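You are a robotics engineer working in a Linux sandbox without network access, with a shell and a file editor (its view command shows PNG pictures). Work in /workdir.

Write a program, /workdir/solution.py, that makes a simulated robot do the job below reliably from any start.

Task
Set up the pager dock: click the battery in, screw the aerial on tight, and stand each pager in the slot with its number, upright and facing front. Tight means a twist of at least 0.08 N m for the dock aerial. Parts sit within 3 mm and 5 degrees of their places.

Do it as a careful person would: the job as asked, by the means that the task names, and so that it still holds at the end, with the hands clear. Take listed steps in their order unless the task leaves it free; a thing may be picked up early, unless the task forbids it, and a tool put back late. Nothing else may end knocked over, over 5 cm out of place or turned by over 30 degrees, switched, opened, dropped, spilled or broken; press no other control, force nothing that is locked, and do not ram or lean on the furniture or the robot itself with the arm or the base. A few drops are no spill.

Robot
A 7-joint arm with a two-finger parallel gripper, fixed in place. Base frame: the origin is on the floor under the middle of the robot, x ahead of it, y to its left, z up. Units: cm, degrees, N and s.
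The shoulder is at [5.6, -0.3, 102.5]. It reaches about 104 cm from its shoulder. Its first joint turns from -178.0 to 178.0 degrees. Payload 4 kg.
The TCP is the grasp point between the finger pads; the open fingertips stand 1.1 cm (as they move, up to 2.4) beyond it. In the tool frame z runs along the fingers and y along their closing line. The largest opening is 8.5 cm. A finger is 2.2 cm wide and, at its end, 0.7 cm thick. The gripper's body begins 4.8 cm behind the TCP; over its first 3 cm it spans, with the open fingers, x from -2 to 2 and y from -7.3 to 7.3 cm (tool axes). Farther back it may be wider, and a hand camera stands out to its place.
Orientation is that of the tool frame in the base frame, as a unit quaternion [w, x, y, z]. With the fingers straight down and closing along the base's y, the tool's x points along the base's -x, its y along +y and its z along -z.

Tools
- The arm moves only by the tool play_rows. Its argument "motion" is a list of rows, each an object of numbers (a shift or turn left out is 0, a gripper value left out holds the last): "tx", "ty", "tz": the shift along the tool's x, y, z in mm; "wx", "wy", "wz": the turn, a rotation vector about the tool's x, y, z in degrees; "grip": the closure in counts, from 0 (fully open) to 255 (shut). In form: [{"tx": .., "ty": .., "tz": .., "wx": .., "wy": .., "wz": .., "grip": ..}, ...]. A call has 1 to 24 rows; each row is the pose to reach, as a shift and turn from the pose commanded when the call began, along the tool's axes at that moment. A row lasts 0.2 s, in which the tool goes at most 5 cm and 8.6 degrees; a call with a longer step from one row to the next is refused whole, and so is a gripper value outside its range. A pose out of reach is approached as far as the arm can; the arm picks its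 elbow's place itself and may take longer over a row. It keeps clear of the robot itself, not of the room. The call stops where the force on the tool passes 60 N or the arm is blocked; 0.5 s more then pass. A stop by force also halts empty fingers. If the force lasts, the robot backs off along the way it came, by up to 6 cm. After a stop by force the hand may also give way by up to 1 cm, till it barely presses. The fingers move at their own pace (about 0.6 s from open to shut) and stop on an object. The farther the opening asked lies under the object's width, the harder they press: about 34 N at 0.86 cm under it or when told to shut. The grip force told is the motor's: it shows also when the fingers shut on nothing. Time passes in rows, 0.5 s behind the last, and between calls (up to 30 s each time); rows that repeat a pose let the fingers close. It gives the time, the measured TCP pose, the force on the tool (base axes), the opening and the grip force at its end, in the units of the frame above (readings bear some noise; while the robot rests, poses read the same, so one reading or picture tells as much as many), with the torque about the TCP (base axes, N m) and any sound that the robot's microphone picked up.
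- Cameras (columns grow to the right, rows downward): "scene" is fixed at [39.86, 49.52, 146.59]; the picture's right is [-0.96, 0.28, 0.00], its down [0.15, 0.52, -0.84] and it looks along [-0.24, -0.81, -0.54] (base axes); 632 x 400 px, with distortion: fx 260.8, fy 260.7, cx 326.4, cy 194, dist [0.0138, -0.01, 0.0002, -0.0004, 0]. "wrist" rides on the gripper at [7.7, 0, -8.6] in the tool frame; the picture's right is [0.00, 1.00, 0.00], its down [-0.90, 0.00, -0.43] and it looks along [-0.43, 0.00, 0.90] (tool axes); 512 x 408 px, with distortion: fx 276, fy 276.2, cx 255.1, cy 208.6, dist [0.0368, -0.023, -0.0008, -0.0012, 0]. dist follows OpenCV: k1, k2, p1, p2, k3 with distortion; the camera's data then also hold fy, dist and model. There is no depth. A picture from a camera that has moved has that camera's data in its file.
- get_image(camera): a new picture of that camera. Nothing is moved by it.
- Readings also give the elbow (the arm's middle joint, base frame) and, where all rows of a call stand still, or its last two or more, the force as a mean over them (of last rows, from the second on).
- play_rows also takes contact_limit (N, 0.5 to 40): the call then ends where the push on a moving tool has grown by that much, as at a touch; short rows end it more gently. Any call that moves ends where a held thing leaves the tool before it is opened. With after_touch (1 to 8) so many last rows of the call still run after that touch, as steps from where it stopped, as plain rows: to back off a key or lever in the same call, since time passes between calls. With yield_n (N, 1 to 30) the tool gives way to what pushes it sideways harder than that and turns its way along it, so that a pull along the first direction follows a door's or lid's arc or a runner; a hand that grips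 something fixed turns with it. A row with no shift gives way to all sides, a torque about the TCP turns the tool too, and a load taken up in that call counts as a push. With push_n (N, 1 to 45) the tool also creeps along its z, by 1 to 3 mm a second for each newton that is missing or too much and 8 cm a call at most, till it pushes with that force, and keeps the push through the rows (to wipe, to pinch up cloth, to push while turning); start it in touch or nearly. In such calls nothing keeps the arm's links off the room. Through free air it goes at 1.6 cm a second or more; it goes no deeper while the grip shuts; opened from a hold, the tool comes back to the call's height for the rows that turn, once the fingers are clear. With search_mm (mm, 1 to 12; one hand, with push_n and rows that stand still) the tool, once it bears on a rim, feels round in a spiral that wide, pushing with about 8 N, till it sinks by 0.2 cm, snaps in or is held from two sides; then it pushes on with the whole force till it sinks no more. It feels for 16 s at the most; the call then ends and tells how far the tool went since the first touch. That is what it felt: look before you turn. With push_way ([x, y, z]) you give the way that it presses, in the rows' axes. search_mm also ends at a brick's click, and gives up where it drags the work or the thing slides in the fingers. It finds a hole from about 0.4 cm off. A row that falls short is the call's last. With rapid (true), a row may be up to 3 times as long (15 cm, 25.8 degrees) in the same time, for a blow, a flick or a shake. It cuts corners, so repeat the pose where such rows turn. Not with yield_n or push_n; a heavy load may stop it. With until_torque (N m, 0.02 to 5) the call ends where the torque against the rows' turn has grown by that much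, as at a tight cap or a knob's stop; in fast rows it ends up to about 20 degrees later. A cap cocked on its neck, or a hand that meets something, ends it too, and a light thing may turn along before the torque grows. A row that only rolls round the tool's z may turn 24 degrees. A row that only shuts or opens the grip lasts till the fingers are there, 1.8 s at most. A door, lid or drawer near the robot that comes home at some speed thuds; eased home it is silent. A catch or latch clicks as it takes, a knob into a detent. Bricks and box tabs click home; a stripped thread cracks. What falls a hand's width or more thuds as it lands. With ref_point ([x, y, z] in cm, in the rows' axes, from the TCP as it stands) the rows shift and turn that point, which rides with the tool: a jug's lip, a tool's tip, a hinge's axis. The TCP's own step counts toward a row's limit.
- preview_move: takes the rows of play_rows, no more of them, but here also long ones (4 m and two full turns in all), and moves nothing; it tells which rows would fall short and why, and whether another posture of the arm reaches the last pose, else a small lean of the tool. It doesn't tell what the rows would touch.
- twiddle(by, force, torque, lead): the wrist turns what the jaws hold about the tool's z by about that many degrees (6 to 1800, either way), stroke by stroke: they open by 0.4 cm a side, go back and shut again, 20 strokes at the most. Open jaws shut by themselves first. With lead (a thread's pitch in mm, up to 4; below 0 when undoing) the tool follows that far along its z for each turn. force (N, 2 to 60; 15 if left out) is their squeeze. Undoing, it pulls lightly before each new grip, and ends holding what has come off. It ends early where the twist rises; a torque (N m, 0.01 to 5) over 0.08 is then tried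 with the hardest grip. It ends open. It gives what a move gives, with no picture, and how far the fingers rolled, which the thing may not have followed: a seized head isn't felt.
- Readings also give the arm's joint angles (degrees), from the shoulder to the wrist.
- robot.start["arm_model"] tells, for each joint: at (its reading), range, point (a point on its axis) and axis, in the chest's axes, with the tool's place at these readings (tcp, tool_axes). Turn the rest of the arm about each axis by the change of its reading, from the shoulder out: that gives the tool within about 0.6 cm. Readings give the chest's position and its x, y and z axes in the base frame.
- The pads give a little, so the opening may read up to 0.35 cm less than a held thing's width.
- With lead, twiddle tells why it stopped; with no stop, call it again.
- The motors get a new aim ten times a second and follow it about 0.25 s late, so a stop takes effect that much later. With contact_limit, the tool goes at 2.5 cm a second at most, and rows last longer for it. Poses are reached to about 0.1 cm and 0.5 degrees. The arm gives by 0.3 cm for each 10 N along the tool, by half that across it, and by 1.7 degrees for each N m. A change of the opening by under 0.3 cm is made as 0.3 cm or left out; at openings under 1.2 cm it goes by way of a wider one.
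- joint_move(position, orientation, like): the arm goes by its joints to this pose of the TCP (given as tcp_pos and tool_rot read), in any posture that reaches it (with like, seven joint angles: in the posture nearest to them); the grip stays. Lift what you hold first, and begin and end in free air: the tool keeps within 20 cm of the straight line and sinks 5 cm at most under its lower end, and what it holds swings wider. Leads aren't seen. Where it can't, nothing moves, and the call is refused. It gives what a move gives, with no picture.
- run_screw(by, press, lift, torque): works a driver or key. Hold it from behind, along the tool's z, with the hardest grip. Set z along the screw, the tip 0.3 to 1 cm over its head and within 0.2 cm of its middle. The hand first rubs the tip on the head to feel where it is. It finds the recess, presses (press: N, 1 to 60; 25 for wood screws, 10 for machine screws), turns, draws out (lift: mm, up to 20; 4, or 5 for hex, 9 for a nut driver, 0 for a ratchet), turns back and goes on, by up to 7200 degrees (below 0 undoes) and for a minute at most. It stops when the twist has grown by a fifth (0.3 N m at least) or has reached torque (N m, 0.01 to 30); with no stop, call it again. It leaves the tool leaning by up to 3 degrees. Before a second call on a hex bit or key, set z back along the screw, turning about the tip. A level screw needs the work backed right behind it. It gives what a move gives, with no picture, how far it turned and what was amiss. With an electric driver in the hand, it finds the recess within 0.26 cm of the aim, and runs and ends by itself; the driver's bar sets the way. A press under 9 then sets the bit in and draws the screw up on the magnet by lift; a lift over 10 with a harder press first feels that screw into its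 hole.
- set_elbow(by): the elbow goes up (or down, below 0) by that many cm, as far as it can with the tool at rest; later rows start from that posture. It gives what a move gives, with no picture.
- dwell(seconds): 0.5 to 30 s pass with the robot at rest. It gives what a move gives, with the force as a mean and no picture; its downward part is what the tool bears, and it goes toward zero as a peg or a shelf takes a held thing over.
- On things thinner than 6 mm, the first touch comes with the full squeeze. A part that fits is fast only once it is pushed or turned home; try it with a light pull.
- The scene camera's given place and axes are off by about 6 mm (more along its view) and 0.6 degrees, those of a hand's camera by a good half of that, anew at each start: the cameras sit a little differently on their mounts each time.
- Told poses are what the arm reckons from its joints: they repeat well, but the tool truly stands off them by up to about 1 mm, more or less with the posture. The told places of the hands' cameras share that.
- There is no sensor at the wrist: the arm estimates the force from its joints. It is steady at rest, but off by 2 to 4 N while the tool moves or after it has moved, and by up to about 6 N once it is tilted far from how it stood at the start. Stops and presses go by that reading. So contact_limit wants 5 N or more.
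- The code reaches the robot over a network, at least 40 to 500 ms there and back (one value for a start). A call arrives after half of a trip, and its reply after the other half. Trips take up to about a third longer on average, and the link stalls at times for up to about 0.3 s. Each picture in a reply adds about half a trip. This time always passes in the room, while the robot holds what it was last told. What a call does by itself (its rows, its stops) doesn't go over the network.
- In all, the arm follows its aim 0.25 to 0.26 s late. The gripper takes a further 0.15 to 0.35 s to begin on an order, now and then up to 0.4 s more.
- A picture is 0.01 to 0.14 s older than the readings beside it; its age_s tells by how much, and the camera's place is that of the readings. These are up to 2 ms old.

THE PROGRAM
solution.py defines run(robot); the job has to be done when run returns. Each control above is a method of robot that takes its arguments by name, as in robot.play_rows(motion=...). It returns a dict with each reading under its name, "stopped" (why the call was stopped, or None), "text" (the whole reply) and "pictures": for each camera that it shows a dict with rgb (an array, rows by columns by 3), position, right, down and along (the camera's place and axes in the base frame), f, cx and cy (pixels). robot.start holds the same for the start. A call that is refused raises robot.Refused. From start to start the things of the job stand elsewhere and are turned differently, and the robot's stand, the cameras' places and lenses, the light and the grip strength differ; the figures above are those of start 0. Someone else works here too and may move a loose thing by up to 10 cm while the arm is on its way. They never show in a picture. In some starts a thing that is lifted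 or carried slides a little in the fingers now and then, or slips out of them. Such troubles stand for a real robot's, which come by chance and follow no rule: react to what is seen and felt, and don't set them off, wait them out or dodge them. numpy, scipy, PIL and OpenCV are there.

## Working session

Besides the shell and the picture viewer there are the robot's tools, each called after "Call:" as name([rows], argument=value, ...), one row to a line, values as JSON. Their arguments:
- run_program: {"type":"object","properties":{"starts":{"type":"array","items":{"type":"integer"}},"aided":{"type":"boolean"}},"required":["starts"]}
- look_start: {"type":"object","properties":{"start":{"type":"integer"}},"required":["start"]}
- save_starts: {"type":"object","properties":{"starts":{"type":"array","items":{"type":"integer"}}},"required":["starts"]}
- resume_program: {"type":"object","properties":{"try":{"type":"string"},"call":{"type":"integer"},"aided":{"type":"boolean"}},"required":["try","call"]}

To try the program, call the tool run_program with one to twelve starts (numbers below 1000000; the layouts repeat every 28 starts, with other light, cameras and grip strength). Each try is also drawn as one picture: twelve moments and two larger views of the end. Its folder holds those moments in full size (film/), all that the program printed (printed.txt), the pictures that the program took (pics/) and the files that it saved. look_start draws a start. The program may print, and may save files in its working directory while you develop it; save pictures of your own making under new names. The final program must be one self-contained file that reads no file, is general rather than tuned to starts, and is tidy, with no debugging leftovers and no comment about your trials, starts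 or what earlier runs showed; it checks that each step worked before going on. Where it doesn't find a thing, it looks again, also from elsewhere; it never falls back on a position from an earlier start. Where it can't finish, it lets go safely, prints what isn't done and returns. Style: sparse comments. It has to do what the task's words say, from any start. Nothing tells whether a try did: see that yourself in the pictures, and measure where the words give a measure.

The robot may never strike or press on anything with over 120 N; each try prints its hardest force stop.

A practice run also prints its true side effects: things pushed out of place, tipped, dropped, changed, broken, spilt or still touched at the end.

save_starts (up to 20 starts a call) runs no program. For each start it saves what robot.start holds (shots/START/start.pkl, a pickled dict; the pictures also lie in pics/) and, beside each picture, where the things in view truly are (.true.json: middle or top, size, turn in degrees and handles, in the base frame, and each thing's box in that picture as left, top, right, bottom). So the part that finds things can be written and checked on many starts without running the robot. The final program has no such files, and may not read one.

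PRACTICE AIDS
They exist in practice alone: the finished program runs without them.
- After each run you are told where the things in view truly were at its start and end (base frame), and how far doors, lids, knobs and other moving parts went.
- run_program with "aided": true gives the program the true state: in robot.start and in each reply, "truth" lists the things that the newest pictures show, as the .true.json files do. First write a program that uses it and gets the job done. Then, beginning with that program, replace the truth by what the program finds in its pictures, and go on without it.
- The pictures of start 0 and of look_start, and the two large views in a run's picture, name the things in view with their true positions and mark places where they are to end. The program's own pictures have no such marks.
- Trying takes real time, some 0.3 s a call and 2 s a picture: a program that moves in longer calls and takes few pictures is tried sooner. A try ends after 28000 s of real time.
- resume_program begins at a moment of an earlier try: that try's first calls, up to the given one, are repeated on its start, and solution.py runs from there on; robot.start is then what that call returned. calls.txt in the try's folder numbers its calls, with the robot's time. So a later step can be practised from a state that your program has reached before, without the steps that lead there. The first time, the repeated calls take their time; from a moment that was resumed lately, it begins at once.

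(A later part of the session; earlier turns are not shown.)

View /workdir/runs/018_start10/film.png

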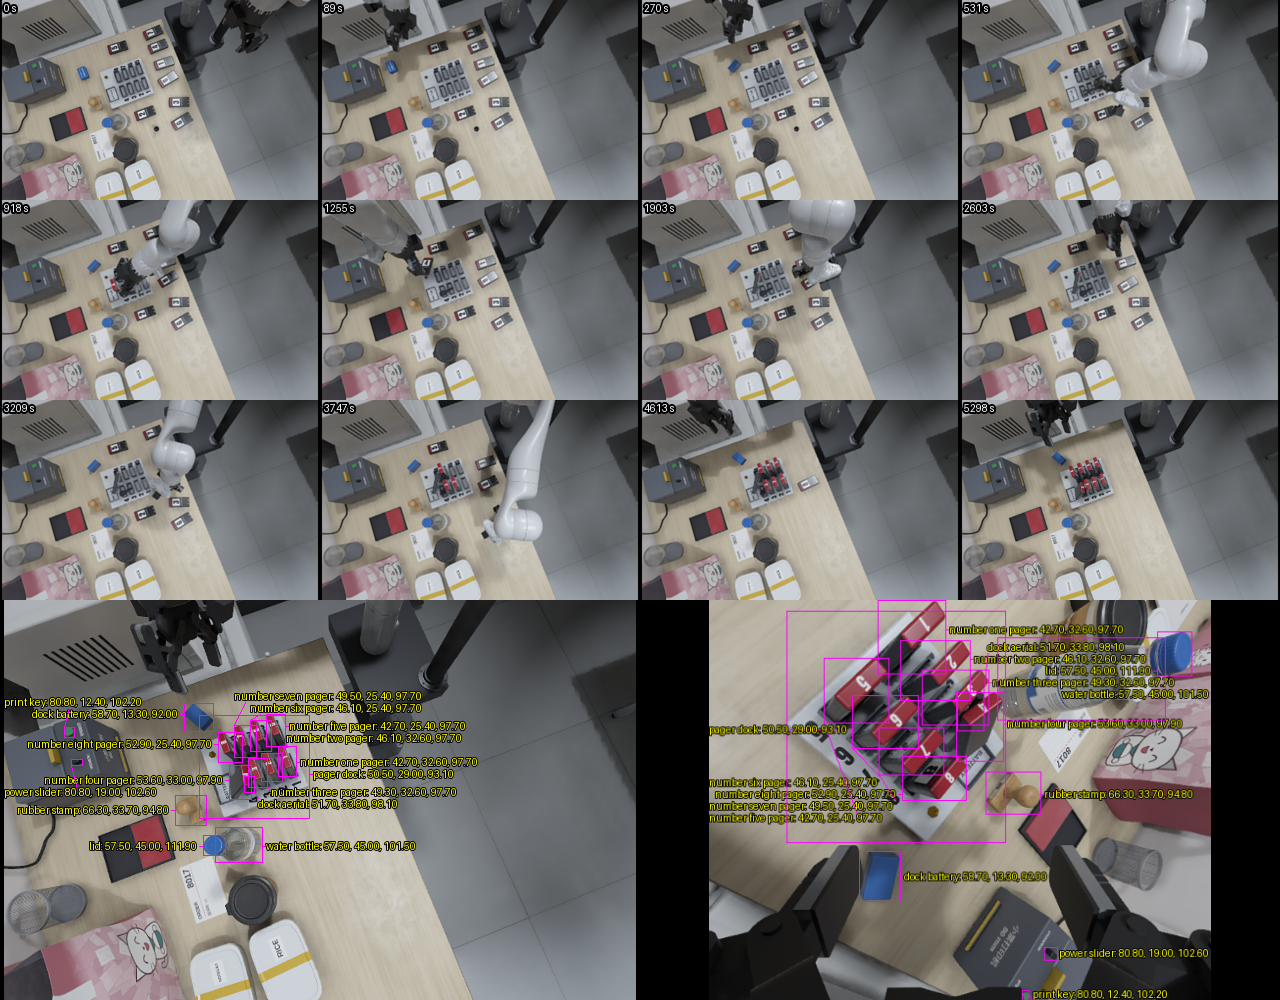

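```bash
cd /workdir && wc -l src/*.py dev/*.py && cat src/a_geom.py src/b_arm.py
```

```text
   140 src/a_geom.py
   101 src/b_arm.py
   170 src/c_view.py
   148 src/d_parts.py
   342 src/e_find.py
   109 src/f_robot.py
   279 src/g_world.py
   530 src/h_job.py
    38 dev/arm0.py
    39 dev/base0.py
    17 dev/cam.py
    47 dev/collect.py
    18 dev/drops.py
    51 dev/fitdock.py
    41 dev/fitfing.py
    18 dev/holds.py
    56 dev/kin.py
    77 dev/lib.py
     8 dev/mont.py
    34 dev/plan_all.py
    16 dev/show.py
    14 dev/stands.py
    19 dev/t.py
    28 dev/tail.py
    18 dev/x1.py
     4 dev/x2.py
    34 dev/x3.py
    21 dev/x4.py
     9 dev/x5.py
  2426 total
"""Sets up the pager dock: battery, aerial, then the eight pagers. Units: cm, degrees, N."""
import contextlib
import copy
import functools
import itertools
from collections import namedtuple

import cv2
import numpy as np
from scipy import ndimage
from scipy.optimize import linear_sum_assignment
from scipy.spatial import cKDTree
from scipy.spatial.transform import Rotation

UP = np.array([0.0, 0.0, 1.0])


class Trouble(Exception):
    """A step didn't work."""


class Cramped(Trouble):
    """The fingers don't fit round a part where it lies."""


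# ---------------------------------------------------------------- poses

def pose(R=np.eye(3), p=(0, 0, 0)):
    T = np.eye(4)
    T[:3, :3], T[:3, 3] = R, p
    return T


def shift(x=0.0, y=0.0, z=0.0):
    return pose(p=(x, y, z))


def turn(x=0.0, y=0.0, z=0.0):
    return pose(Rotation.from_rotvec([x, y, z], degrees=True).as_matrix())


def nudge(v):
    """The pose of a shift (cm) and a rotation vector (degrees), or the poses of rows of these."""
    v = np.asarray(v, float)
    T = np.zeros(v.shape[:-1] + (4, 4))
    T[..., :3, :3] = Rotation.from_rotvec(v[..., 3:6].reshape(-1, 3), degrees=True).as_matrix().reshape(v.shape[:-1] + (3, 3))
    T[..., :3, 3], T[..., 3, 3] = v[..., :3], 1
    return T


def offset(A, B):
    """The shift and rotation vector that take A to B, in A's axes."""
    D = inv(A) @ B
    return np.r_[D[:3, 3], Rotation.from_matrix(D[:3, :3]).as_rotvec(degrees=True)]


def apart(A, B):
    v = offset(A, B)
    return np.linalg.norm(v[:3]), np.linalg.norm(v[3:])


def within(A, B, cm, degrees):
    return np.less(apart(A, B), (cm, degrees)).all()


def inv(T):
    return np.linalg.inv(T)


def apply(T, X):
    return np.asarray(X, float) @ np.swapaxes(T[..., :3, :3], -1, -2) + (T[:3, 3] if T.ndim == 2 else T[..., None, :3, 3])


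def raised(T, h):
    return shift(z=h) @ T


def heading(v):
    return np.degrees(np.arctan2(v[1], v[0]))


def wrap(a):
    return (a + 180) % 360 - 180


def unit(v):
    return v / np.maximum(np.linalg.norm(v, axis=-1, keepdims=True), 1e-9)


def box(x, y, z):
    """A box from its three ranges, as its pose and half sizes."""
    r = np.array([x, y, z], float)
    return shift(*r.mean(1)), np.abs(r[:, 1] - r[:, 0]) / 2


def placed(T, boxes):
    return [(T @ B, h) for B, h in boxes]


def skin(boxes, step):
    """Points on the faces of boxes."""
    out = []
    for B, h in boxes:
        g = np.stack(np.meshgrid(*[np.linspace(-a, a, int(np.ceil(2 * a / step)) + 1) for a in h]), -1).reshape(-1, 3)
        out.append(apply(B, g[(np.abs(g) > h - 1e-6).any(1)]))
    return np.concatenate(out)


def panels(boxes, step):
    """Rows of a point on the faces of boxes and its normal, whose length is the area that it stands for."""
    rows = []
    for (B, h), axis, side in itertools.product(boxes, range(3), (-1, 1)):
        counts = np.where(np.arange(3) == axis, 1, np.ceil(2 * h / step)).astype(int)
        X = np.stack(np.meshgrid(*[(np.arange(n) + 0.5) * 2 * a / n - a for a, n in zip(h, counts)]), -1).reshape(-1, 3)
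        X[:, axis] = side * h[axis]
        rows.append(np.c_[apply(B, X), np.tile(side * B[:3, axis] * 4 * h.prod() / h[axis] / len(X), (len(X), 1))])
    return np.concatenate(rows)


def box_distance(X, boxes):
    d = np.full(X.shape[:-1], np.inf)
    for B, h in boxes:
        e = np.abs((X - B[:3, 3]) @ B[:3, :3]) - h
        d = np.minimum(d, np.sqrt((np.maximum(e, 0) ** 2).sum(-1)) + np.minimum(e.max(-1), 0))
    return d


def hidden(eye, X, boxes):
    """Which points lie behind any of the boxes, seen from the eye."""
    out = np.zeros(len(X), bool)
    for B, h in boxes:
        o = (eye - B[:3, 3]) @ B[:3, :3]
        d = (X - eye) @ B[:3, :3]
        d = np.where(np.abs(d) < 1e-9, 1e-9, d)
        a, b = (-h - o) / d, (h - o) / d
        near, far = np.minimum(a, b).max(1), np.maximum(a, b).min(1)
        out |= (near < far) & (far > 0) & (near < 1)
    return out


# ---------------------------------------------------------------- the arm and its hand

FULL_OPEN = 8.5
HAND_DOWN = pose([[0, 1, 0], [1, 0, 0], [0, 0, -1]])  # fingers down, closing along x, camera towards +y
HAND_BODY = [box((-2, 2), (-4.3, 4.3), (-8, -4.8)), box((-3.8, 3.8), (-4.3, 4.3), (-16, -8)),
             box((3.8, 10.2), (-2.3, 2.3), (-12.6, -10)), box((6.4, 9.4), (-2.3, 2.3), (-10, -8.1)),
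             box((-5.5, -3.8), (-2, 2), (-12.4, -8.3)), box((3.8, 8.2), (-4.8, 4.8), (-18, -14.5))]


def tip_reach(width):
    """How far the fingertips stand beyond the TCP."""
    return 1.1 + 0.93 * (np.sqrt(5.715 ** 2 - (width / 2 - 0.5) ** 2) - 4.31)


def finger_boxes(width):
    w, t = width / 2, tip_reach(width)
    return [box((-1.1, 1.1), (s * w, s * (w + thick)), (t - a, t - b))
            for s in (-1, 1) for thick, a, b in ((0.75, 0.8, 0), (1.4, 4.2, 0.8))]


def knuckle_boxes(width):
    w, t = width / 2, tip_reach(width)
    return [b for s in (-1, 1) for b in (box((-2, 2), (s * max(w - 1, 0.85), s * (w + 3.1)), (-4.8, t - 4.2)),
                                         box((-1.7, 1.7), (s * 4.3, s * max(w + 3.1, 6.6)), (-9.5, -4.8)))]


class Kinematics:
    SWIVELS = np.array([0, 12, -12, 25, -25, 40, -40, 60, -60])

    def __init__(self, start):
        model, C = start["arm_model"], np.array(start["chest axes"]).T
        self.zero = np.array(model["at"])
        self.low, self.high = np.array(model["range"]).T
        self.points = np.array(model["point"]) @ C.T + start["chest position"]
        self.axes = unit(np.array(model["axis"]) @ C.T)
        self.tool = pose(Rotation.from_matrix(C @ np.array(model["tool_axes"]).T).as_matrix(),
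                         C @ model["tcp"] + start["chest position"])
        self.shoulder = self.points[1]
        self.wrist = apply(inv(self.tool), self.points[5]) * UP

    def forward(self, q):
        """Tool poses, joint places and joint axes for rows of joint angles."""
        q = np.atleast_2d(q)
        R, t = np.tile(np.eye(3), (len(q), 1, 1)), np.zeros((len(q), 3))
        P, A = np.empty((2, len(q), 7, 3))
        for i, a in enumerate(np.radians(q - self.zero).T):
            P[:, i], A[:, i] = R @ self.points[i] + t, R @ self.axes[i]
            K = np.cross(np.eye(3), self.axes[i])
            R = R @ (np.eye(3) + np.sin(a)[:, None, None] * K + (1 - np.cos(a))[:, None, None] * (K @ K))
            t = P[:, i] - R @ self.points[i]
        T = np.tile(np.eye(4), (len(q), 1, 1))
        T[:, :3, :3], T[:, :3, 3] = R, t
        return T @ self.tool, P, A

    def postures(self, T):
        """Elbow-up joint angles for each pose, and how awkward each is (inf: out of reach)."""
        T = np.repeat(np.reshape(T, (-1, 4, 4)), len(self.SWIVELS), 0)
        goal = T[:, :3, :3] @ self.wrist + T[:, :3, 3]
        q = np.zeros((len(T), 7))
        q[:, 0], q[:, 1], q[:, 3] = heading((goal - self.points[0]).T), 15, 90
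        q[:, 2] = np.resize(self.SWIVELS, len(T))
        free = [0, 1, 3]
        for _ in range(10):
            T0, P, A = self.forward(q)
            miss = goal - P[:, 5]
            J = np.cross(A[:, free], P[:, 5:6] - P[:, free])
            step = np.linalg.solve(J @ J.transpose(0, 2, 1) + 2 * np.eye(3), J @ miss[..., None])[..., 0]
            q[:, free] += np.clip(np.degrees(step), -25, 25)
            q[:, 3] = np.clip(q[:, 3], 5, 170)
        T0, P, A = self.forward(q)
        B = np.stack([np.cross(A[:, 5], A[:, 4]), A[:, 5], A[:, 4]], -1)
        M = B.transpose(0, 2, 1) @ T[:, :3, :3] @ T0[:, :3, :3].transpose(0, 2, 1) @ B
        q[:, 4:] = np.degrees([np.arctan2(M[:, 1, 2], M[:, 0, 2]), np.arccos(np.clip(M[:, 2, 2], -1, 1)),
                               np.arctan2(M[:, 2, 1], -M[:, 2, 0])]).T
        q = wrap(np.stack([q, q * [1, 1, 1, 1, 1, -1, 1] + [0, 0, 0, 0, 180, 0, 180]], 1))
        room = np.minimum(q - self.low, self.high - q)
        cost = (np.abs(q[..., 2]) / 60 + np.abs(q[..., 4]) / 150 + np.maximum(0, 1 - np.abs(q[..., 5]) / 22) * 2
                + (np.maximum(0, 1 - room / [20, 20, 20, 12, 30, 15, 25]) ** 2).sum(-1) * 3
                + np.maximum(0, 1 - q[..., 3] / 35) * 3)
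        cost[(room.min(-1) < 3) | (np.linalg.norm(goal - P[:, 5], axis=1) > 0.2)[:, None]] = np.inf
        n = 2 * len(self.SWIVELS)
        return q.reshape(-1, n, 7), cost.reshape(-1, n)

    def near(self, T, q):
        """The joint angles nearest to q that put the tool at T."""
        for _ in range(20):
            (now,), (P,), (A,) = self.forward(q)
            v = offset(now, T)
            miss = np.r_[now[:3, :3] @ v[:3], 20 * now[:3, :3] @ np.radians(v[3:])]
            J = np.c_[np.cross(A, now[:3, 3] - P), 20 * A].T
            q = q + np.clip(np.degrees(J.T @ np.linalg.solve(J @ J.T + np.eye(6), miss)), -10, 10)
        return q

    def links(self, q):
        """Tool poses, and points along the middle of the arm's links."""
        T, P, _ = self.forward(q)
        flange = T[:, :3, 3] - 17 * T[:, :3, 2]
        spans = ((P[:, 1], P[:, 3], 8), (P[:, 3], P[:, 5], 8), (P[:, 5], flange, 5))
        return T, np.concatenate([np.linspace(a, b, n, axis=1) for a, b, n in spans], 1)
```

```bash
cd /workdir && cat src/c_view.py src/d_parts.py
```

```text
# ---------------------------------------------------------------- pictures and edge fitting

GREY, RED, BLUE, YELLOW = range(4)
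CHANNELS = np.array([[0.3, 0.5, 0.2], [1, -1, 0], [-1, 0, 1], [0.5, 0.5, -1]], np.float32)


class View:
    """A picture with its camera's pose, and the boxes (the hand) that stand in its way."""

    def __init__(self, picture, mount=np.eye(4), blockers=(), tool=None):
        self.rgb = np.asarray(picture["rgb"])[..., :3]
        self.told = pose(np.array([picture["right"], picture["down"], picture["along"]]).T, picture["position"])
        self.cam, self.blockers, self.tool = self.told @ mount, list(blockers), tool
        self.K = np.array([[picture["f"], 0, picture["cx"]], [0, picture.get("fy", picture["f"]), picture["cy"]], [0, 0, 1]])
        self.dist = np.array(picture.get("dist", np.zeros(5)), float)
        level = np.percentile(self.rgb[::4, ::4, 1], 75) + 5
        self.colour = cv2.GaussianBlur(self.rgb.astype(np.float32) / np.float32(level), (0, 0), 0.6)
        self.layers, self.pagers = self.colour @ CHANNELS.T, None

    @property
    def eye(self):
        return self.cam[:3, 3]

    def unblocked(self):
        twin = copy.copy(self)
        twin.blockers = []
        return twin

    def project(self, X, cam=None):
        cam = self.cam if cam is None else cam
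        Y = (X - cam[:3, 3]) @ cam[:3, :3]
        x, y = np.clip(np.moveaxis(Y[..., :2] / np.maximum(Y[..., 2:], 1e-3), -1, 0), -1.6, 1.6)
        k1, k2, p1, p2, k3 = self.dist
        r = np.minimum(x * x + y * y, 2.2)
        g = 1 + r * (k1 + r * (k2 + r * k3))
        uv = np.stack([x * g + 2 * p1 * x * y + p2 * (r + 2 * x * x), y * g + p1 * (r + 2 * y * y) + 2 * p2 * x * y], -1)
        return np.where(Y[..., 2:] > 1, uv * np.diag(self.K)[:2] + self.K[:2, 2], -999.0)

    def rays(self, uv):
        xy = cv2.undistortPoints(np.reshape(uv, (-1, 1, 2)).astype(float), self.K, self.dist)[:, 0]
        return unit(np.c_[xy, np.ones(len(xy))] @ self.cam[:3, :3].T)

    def on_level(self, uv, z):
        d = self.rays(uv)
        return self.eye + d * (z - self.eye[2]) / np.minimum(d[:, 2:], -1e-3)

    def inside(self, uv, margin=2):
        return ((uv >= margin) & (uv <= np.array(self.rgb.shape[1::-1]) - 1 - margin)).all(-1)

    def sees(self, X, others=()):
        return self.inside(self.project(X)) & ~hidden(self.eye, X, self.blockers + list(others))

    def sample(self, image, uv):
        uv = uv.astype(np.float32)
        return cv2.remap(image, uv[..., 0], uv[..., 1], cv2.INTER_LINEAR, borderMode=cv2.BORDER_REPLICATE)

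    def patch(self, T, xs, ys, image=None):
        """The picture laid flat on the x-y plane of T."""
        X = np.stack([*np.meshgrid(xs, ys), np.zeros((len(ys), len(xs)))], -1)
        return self.sample(self.layers if image is None else image, self.project(apply(T, X)))


def outline(corners, channel, sign, step=0.3, inset=0.2):
    """Edge samples round a polygon; the channel is higher (sign 1) or lower (sign -1) within."""
    corners, rows = np.array(corners, float), []
    for a, b in zip(corners, np.roll(corners, -1, 0)):
        t, length = unit(b - a), np.linalg.norm(b - a)
        inward = corners.mean(0) - a
        inward = sign * unit(inward - t * (inward @ t))
        for s in np.linspace(inset, length - inset, max(2, int(length / step))):
            rows.append(np.r_[a + s * t, t, inward, channel])
    return np.array(rows)


def rectangle(x, y, z):
    return [(x[0], y[0], z), (x[1], y[0], z), (x[1], y[1], z), (x[0], y[1], z)]


def ring(radius, z, n, phase=0.0):
    a = np.radians(phase + np.arange(n) * 360 / n)
    return np.c_[radius * np.cos(a), radius * np.sin(a), np.full(n, z)]


class Shape:
    """Printed edges (marks), and edges (rims) that show only where the solids stand out from what is behind.

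    The marks of a silhouette show only against a light ground.
    """

    def __init__(self, marks=None, rims=None, solids=(), sign=-1, silhouette=False):
        self.marks, self.rims = [np.zeros((0, 10)) if e is None else e for e in (marks, rims)]
        self.edges, self.solids, self.sign, self.silhouette = np.r_[self.marks, self.rims], list(solids), sign, silhouette

    def visible(self, view, T, others):
        """The indices of the edge samples to be seen, with their pixels and normals towards the high side."""
        E = self.edges
        X = apply(T, E[:, :3])
        uv = view.project(X)
        along = unit(view.project(X + 0.05 * E[:, 3:6] @ T[:3, :3].T) - uv)
        normal = along[:, ::-1] * [1, -1]
        side = ((view.project(X + 0.05 * E[:, 6:9] @ T[:3, :3].T) - uv) * normal).sum(1)
        solids, dark = placed(T, self.solids), view.blockers + list(others)
        depth = 2.0 if self.silhouette else 1 - 0.12 / np.linalg.norm(X - view.eye, axis=1, keepdims=True)
        keep = view.inside(uv, 4) & ~hidden(view.eye, view.eye + depth * (X - view.eye), solids + dark)
        rim = np.flatnonzero(keep & (np.arange(len(E)) >= len(self.marks)))
        if len(rim):
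            beside = uv[rim] + np.array([0.4, 2, -0.4, -2])[:, None, None] * normal[rim]
            alike = solids + (dark if self.sign < 0 else [])
            solid = hidden(view.eye, view.eye + 500 * view.rays(beside), alike).reshape(2, 2, -1).sum(1)
            side[rim] = self.sign * np.fix((solid[0] - solid[1]) / 2)
        index = np.flatnonzero(keep & (side != 0))
        return index, uv[index], normal[index] * np.sign(side[index])[:, None]


def match_edges(view, shape, T, reach, others=()):
    """For each edge sample in view: its index, the pixel of the picture's edge, its normal and its strength."""
    index, uv, normal = shape.visible(view, T, others)
    if not len(index):
        return index, uv, normal, np.zeros(0)
    s = np.arange(-reach - 1.5, reach + 1.6, 0.5)
    rows = np.arange(len(index))
    line = uv[:, None] + s[:, None] * normal[:, None]
    profile = sum(view.sample(view.layers, line + k * (normal[:, ::-1] * [1, -1])[:, None]) for k in (-1, 0, 1)) / 3
    profile = profile[rows, :, shape.edges[index, 9].astype(int)]
    slope, s = profile[:, 4:] - profile[:, :-4], s[2:-2]
    peak = (slope[:, 1:-1] >= slope[:, :-2]) & (slope[:, 1:-1] > slope[:, 2:])
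    merit = np.sqrt(np.maximum(slope[:, 1:-1], 0)) * peak * (1 - 0.5 * (s[1:-1] / reach) ** 2)
    k = merit.argmax(1) + 1
    a, b, c = slope[rows, k - 1], slope[rows, k], slope[rows, k + 1]
    at = s[k] + 0.5 * np.clip(0.5 * (c - a) / np.maximum(2 * b - a - c, 1e-6), -1, 1)
    return index, uv + at[:, None] * normal, normal, np.where(merit.max(1) > 0, b, 0)


def fit(jobs, slack, reaches, bloom=0.0):
    """Fits parameters so that shapes meet the pictures' edges.

    A job is (view, shape, other solids, function from the parameters to the shape's and the camera's pose).
    Bloom is how far (pixels) blur may shift a shape's edges towards their dark side.
    Gives the parameters and the share of the edge samples that then agree.
    """
    shapes = list({id(job[1]): job[1] for job in jobs}.values()) if bloom else []
    n, share = len(slack), 0.0
    v, slack = np.zeros(n), np.r_[slack, [bloom] * len(shapes)]
    for reach in reaches:
        found, grain = [], []
        for view, shape, others, poses in jobs:
            T, cam = poses(v)
            index, uv, normal, strength = match_edges(view, shape, view.cam @ inv(cam) @ T, reach, others)
            found.append((view, poses, shape.edges[index, :3], uv, normal, np.clip(strength / 0.05 - 0.5, 0, 1)))
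            grain.append(np.maximum(1, 22 / np.linalg.norm(apply(T, found[-1][2]) - cam[:3, 3], axis=1)))
        trust, grain = np.concatenate([f[-1] for f in found]), np.concatenate(grain)
        if trust.sum() < 8:
            return v, 0.0

        def misses(v):
            return np.concatenate([((view.project(apply(poses(v)[0], X), poses(v)[1]) - uv) * normal).sum(1)
                                   for view, poses, X, uv, normal, _ in found])

        r = misses(v)
        J = np.stack([(misses(v + e) - r) / 0.01 for e in 0.01 * np.eye(n)]
                     + [np.repeat([job[1] is s for job in jobs], [len(f[-1]) for f in found]) for s in shapes], 1)
        step, prior = np.zeros(len(slack)), np.r_[v, np.zeros(len(shapes))] / slack ** 2
        for scale in np.geomspace(reach, max(reach / 5, 0.45), 6):
            w = trust / (1 + ((r + J @ step) / np.maximum(scale, 0.45 * grain)) ** 2) ** 2
            step = np.linalg.solve(J.T @ (J * w[:, None]) + np.diag(slack ** -2), -J.T @ (w * r) - prior)
        v = v + step[:n]
        share = float(np.mean((np.abs(r + J @ step) < grain) * trust))
    return v, share


# ---------------------------------------------------------------- the parts' shapes

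PLATE_TOP, SLEEVE_TOP, BAY_TOP, STUD_TOP = 2.2, 4.4, 2.9, 3.4
THREAD = (2.95, 2.55)  # the height of the aerial's foot where the thread takes, and when it is home
PITCH, TIGHT = 0.1, 0.08  # cm, N m
SLOTS = {n + 1: (3.6 if n >= 4 else -3.6, -7.78 + 3.4 * (n % 4)) for n in range(8)}
BAY, STUD = (-3.0, 7.54), (5.5, 7.73)
DOCK_BOXES = [box((-9, 9), (-10, 10), (0, PLATE_TOP)), box((-6.2, -1), (-8.85, 3.5), (0, SLEEVE_TOP)),
              box((1, 6.2), (-8.85, 3.5), (0, SLEEVE_TOP)), box((-6.1, 0.1), (5.4, 9.7), (0, BAY_TOP)),
              box((5.1, 5.9), (7.3, 8.1), (0, STUD_TOP))]
PAGER_BOXES = [box((-2.25, 2.25), (-4.6, 4.6), (-0.75, 0.75))]  # y towards the top end, z out of the face
BATTERY_BOXES = [box((-2.75, 2.75), (-1.75, 1.75), (-1.1, 1.1))]  # x along the lettering
AERIAL_BOXES = [box((-1.05, 1.05), (-1.05, 1.05), (0, 2)), box((-0.5, 0.5), (-0.5, 0.5), (2, 7))]
AERIAL_LYING = shift(z=1.09) @ turn(x=-97)  # on its side, the tip towards +y
LABEL = np.array(rectangle((-1.65, 1.65), (-0.27, 3.08), 0.75))
RED_BAR = np.array(rectangle((-1.83, 1.83), (3.48, 4.16), 0.75))
CAP = np.array([(-2.2, 2.2), (4.36, 4.55), (-0.68, 0.68)])
DIGITS = """
....:++... ..::+++:.. ..:+++:... ...:++++.. .:++++++.. ...:+++:.. .:++++++:. ..::+++...
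...:##+... ..+####+:. .:+####+.. ...+###+.. .:#####+.. ..+####+.. .:######:. ..+####+..
..:###+... .:##++##:. .:##++##.. ...+###+.. .:##+:::.. .:+#++##:. .:+++###:. .:##++##:.
..:+##+... .:##::##+. .:#+::##:. ..:####+.. .:##:::... .:##::++:. ....:+#+.. .:##::##:.
....+#+... .:#+::##:. ..::.+##:. ..:#++#+.. .:##+++:.. .:##:.::.. ....:##+.. .:##::##:.
....+#+... .:::::##:. ....+##+.. ..+#:+#+.. .:#####+.. .:##+++:.. ....+##:.. .:+####+..
....+#+... ....:+#+:. ....+##+.. ..+#:+#+.. .:++:+##:. .:#####+:. ...:+#+... ..+####+..
....+#+... ....:##:.. ....:+#+:. .:#+:+#+.. ..::.:##:. .:##++##:. ...:##:... .:##++##:.
....+#+... ...:##+... .:::.:##:. .:#+.+#+.. .:::.:##:. .:##::##:. ...+##:... .:##::##:.
....+#+... ..:+#+.... .+#+::##:. .+##+###:. .:#+::##:. .:##::##+. ...+#+.... .:##::##:.
....+#+:.. ..+##:.... .:#+::##:. .+######+. .:##::##:. .:##::##:. ..:##+.... .:##::##:.
....+#+... .:###+++:. .:##++#+:. .::::+##:. .:##+##+:. .:+##+##:. ..:##:.... .:######:.
....+#+... .:######:. .:+####:.. .....+#+.. ..+####:.. ..+####+.. ..+##:.... ..+####+..
....:++... .:::++++:. ..::+::... .....:+:.. ...::::... ...::::... ..:+:..... ...:++:...
"""


def standardised(a):
    a = np.ravel(a) - np.mean(a)
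    return a / (np.linalg.norm(a) + 1e-6)


DIGIT_INK = np.array([standardised([".:+#".index(c) for row in DIGITS.split()[n::8] for c in row]) for n in range(8)])


def rim(corners, channel=GREY, step=0.5):
    return outline(corners, channel, 0, step, inset=0.3)


def dock_shape():
    rims, solids = [], []
    for (x, y), a, b, wall, top in ([(c, 2.58, 1.06, 0.27, SLEEVE_TOP) for c in SLOTS.values()]
                                    + [(BAY, 3.12, 2.12, 0.31, BAY_TOP)]):
        z = (PLATE_TOP, top)
        for s in (-1, 1):
            solids += [box((x + s * a, x + s * (a - wall)), (y - b, y + b), z),
                       box((x - a, x + a), (y + s * b, y + s * (b - wall)), z)]
        rims += [rim(rectangle((x - a + w, x + a - w), (y - b + w, y + b - w), h)) for w in (0, wall) for h in z]
    return Shape(outline(ring(0.77, 2.45, 6, 30) + [*STUD, 0], YELLOW, 1), np.concatenate(rims), solids)


def block_rims(half, channel, step):
    x, y, z = half
    sides = [[(-x, s, -z), (x, s, -z), (x, s, z), (-x, s, z)] for s in (-y, y)]
    rims = np.concatenate([rim(c, channel, step) for c in sides + [rectangle((-x, x), (-y, y), s) for s in (-z, z)]])
    return np.unique(np.round(rims[:, :3], 3), axis=0, return_index=True)[1], rims


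def block_shape(boxes, channel, sign, rounding, marks=None):
    index, rims = block_rims(boxes[0][1] - rounding, channel, 0.3)
    return Shape(marks, rims[index], [(boxes[0][0], boxes[0][1] - rounding)], sign)


def finger_shape():
    rows = []
    for s in (-1, 1):
        y = s * (FULL_OPEN / 2 + 0.043)
        rows += [(-1.1, y, z, 0, 0, 1, -1, 0, 0, GREY) for z in np.linspace(-2.4, 0.5, 20)]
        rows += [(x, y, 1.16, 1, 0, 0, 0, 0, 1, GREY) for x in np.linspace(-0.5, 0.5, 10)]
        rows += [(0.865, y + s * k, 1.16, 0, 1, 0, 0, 0, 1, GREY) for k in np.linspace(0.2, 0.55, 6)]
    return Shape(np.array(rows))


def aerial_shape(view, T):
    """The aerial's outline as this view sees it."""
    eye = apply(inv(T), view.eye)
    facing, rows = heading(eye), []

    def add(r, z, angle, limb):
        out = np.array([np.cos(np.radians(angle)), np.sin(np.radians(angle)), 0])
        rows.append(np.r_[r * out + z * UP, UP if limb else np.cross(UP, out), out, GREY])

    for r, z in [(1.08, z) for z in np.arange(0.2, 1.5, 0.2)] + [(0.635 - 0.027 * z, z) for z in np.arange(2.3, 6.7, 0.2)]:
        for s in (-1, 1):
            add(r, z, facing + s * np.degrees(np.arccos(min(r / np.hypot(*eye[:2]), 1))), True)
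    for z, a in itertools.product((0, 2), np.linspace(-72, 72, 13)):
        add(1.07 - 0.03 * z, z, facing + a + 180 * ((eye[2] > z) == (z > 0)), False)
    sight = unit(eye - 6.6 * UP)
    across = unit(np.cross(UP, sight))
    for a in np.radians(np.linspace(20, 160, 7)):
        out = np.cos(a) * across + np.sin(a) * np.cross(sight, across)
        rows.append(np.r_[6.6 * UP + 0.47 * out, np.cross(sight, out), out, GREY])
    E = np.array(rows)
    beyond = eye + 3 * (E[:, :3] - eye)
    on_base = E[:, 2] < 2.01
    covered = np.where(on_base, hidden(eye, beyond, [(AERIAL_BOXES[1][0], AERIAL_BOXES[1][1] + [0.2, 0.2, -0.1])]),
                       hidden(eye, beyond, [(AERIAL_BOXES[0][0], AERIAL_BOXES[0][1] + 0.15)]))
    return Shape(E[~covered], silhouette=True)


def pager_shape(view, T):
    """The pager's print where it is in good view, else the outlines of its red cap and its body."""
    eye, rows = apply(inv(T), view.eye), []
    if unit(eye)[2] > 0.35:
        return PAGER_FACE
    for axis, side in ((0, 0), (0, 1), (1, 1), (2, 0), (2, 1)):
        if (eye[axis] - CAP[axis, side]) * (2 * side - 1) > 0.3:
            face = np.roll(rectangle(CAP[axis - 2], CAP[axis - 1], CAP[axis, side]), axis + 1, 1)
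            rows.append(outline(face, RED, 1, 0.25, 0.15))
    rows = np.concatenate(rows + [PAGER_FACE.marks])
    _, index, count = np.unique(np.round(rows[:, :3], 2), axis=0, return_index=True, return_counts=True)
    return Shape(rows[index[count == 1]], PAGER_BLOCK.rims, PAGER_BLOCK.solids)


def coat(boxes, paint, step, margin):
    """Panels of a paint on boxes, and a halo round them that counts against it. Rows: point, normal, paint."""
    body, halo = panels(boxes, step), panels([(B, h + margin) for B, h in boxes], 1.2 * step)
    rows = np.r_[body * np.repeat([1, 1.5], 3), halo * np.repeat([1, -0.5], 3)]
    return np.c_[rows, np.repeat([1, -1], [len(body), len(halo)]), np.full(len(rows), paint)]


def pager_coat():
    cap, bar = panels([box(*CAP)], 0.8), panels([box((-1.83, 1.83), (3.48, 4.16), (0.7, 0.75))], 0.8)
    red = np.r_[cap[cap[:, 4] > 0], bar[bar[:, 5] > 0]] * np.repeat([1, 2.5], 3)
    return np.r_[coat(PAGER_BOXES, GREY, 1.0, 0.7), np.c_[red, np.tile([1, RED], (len(red), 1))]]


DOCK = dock_shape()
FINGERS = finger_shape()
BATTERY = block_shape(BATTERY_BOXES, BLUE, 1, 0.05)
PAGER_FACE = Shape(np.concatenate(
    [outline(LABEL, GREY, 1, 0.2), outline(RED_BAR, RED, 1, 0.25)]
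    + [outline(rectangle((s * 0.5, s * 0.93), (-4.4, -3.8), 0.75), YELLOW, 1, 0.15, 0.13) for s in (-1, 1)]),
    solids=PAGER_BOXES)
PAGER_BLOCK = block_shape(PAGER_BOXES, GREY, -1, 0.05)
PAGER_COAT = pager_coat()
BATTERY_COAT = coat(BATTERY_BOXES, BLUE, 0.9, 0.6)
AERIAL_COAT = coat([(B, h * [0.85, 0.85, 1]) for B, h in AERIAL_BOXES], GREY, 0.7, 0.4)
```

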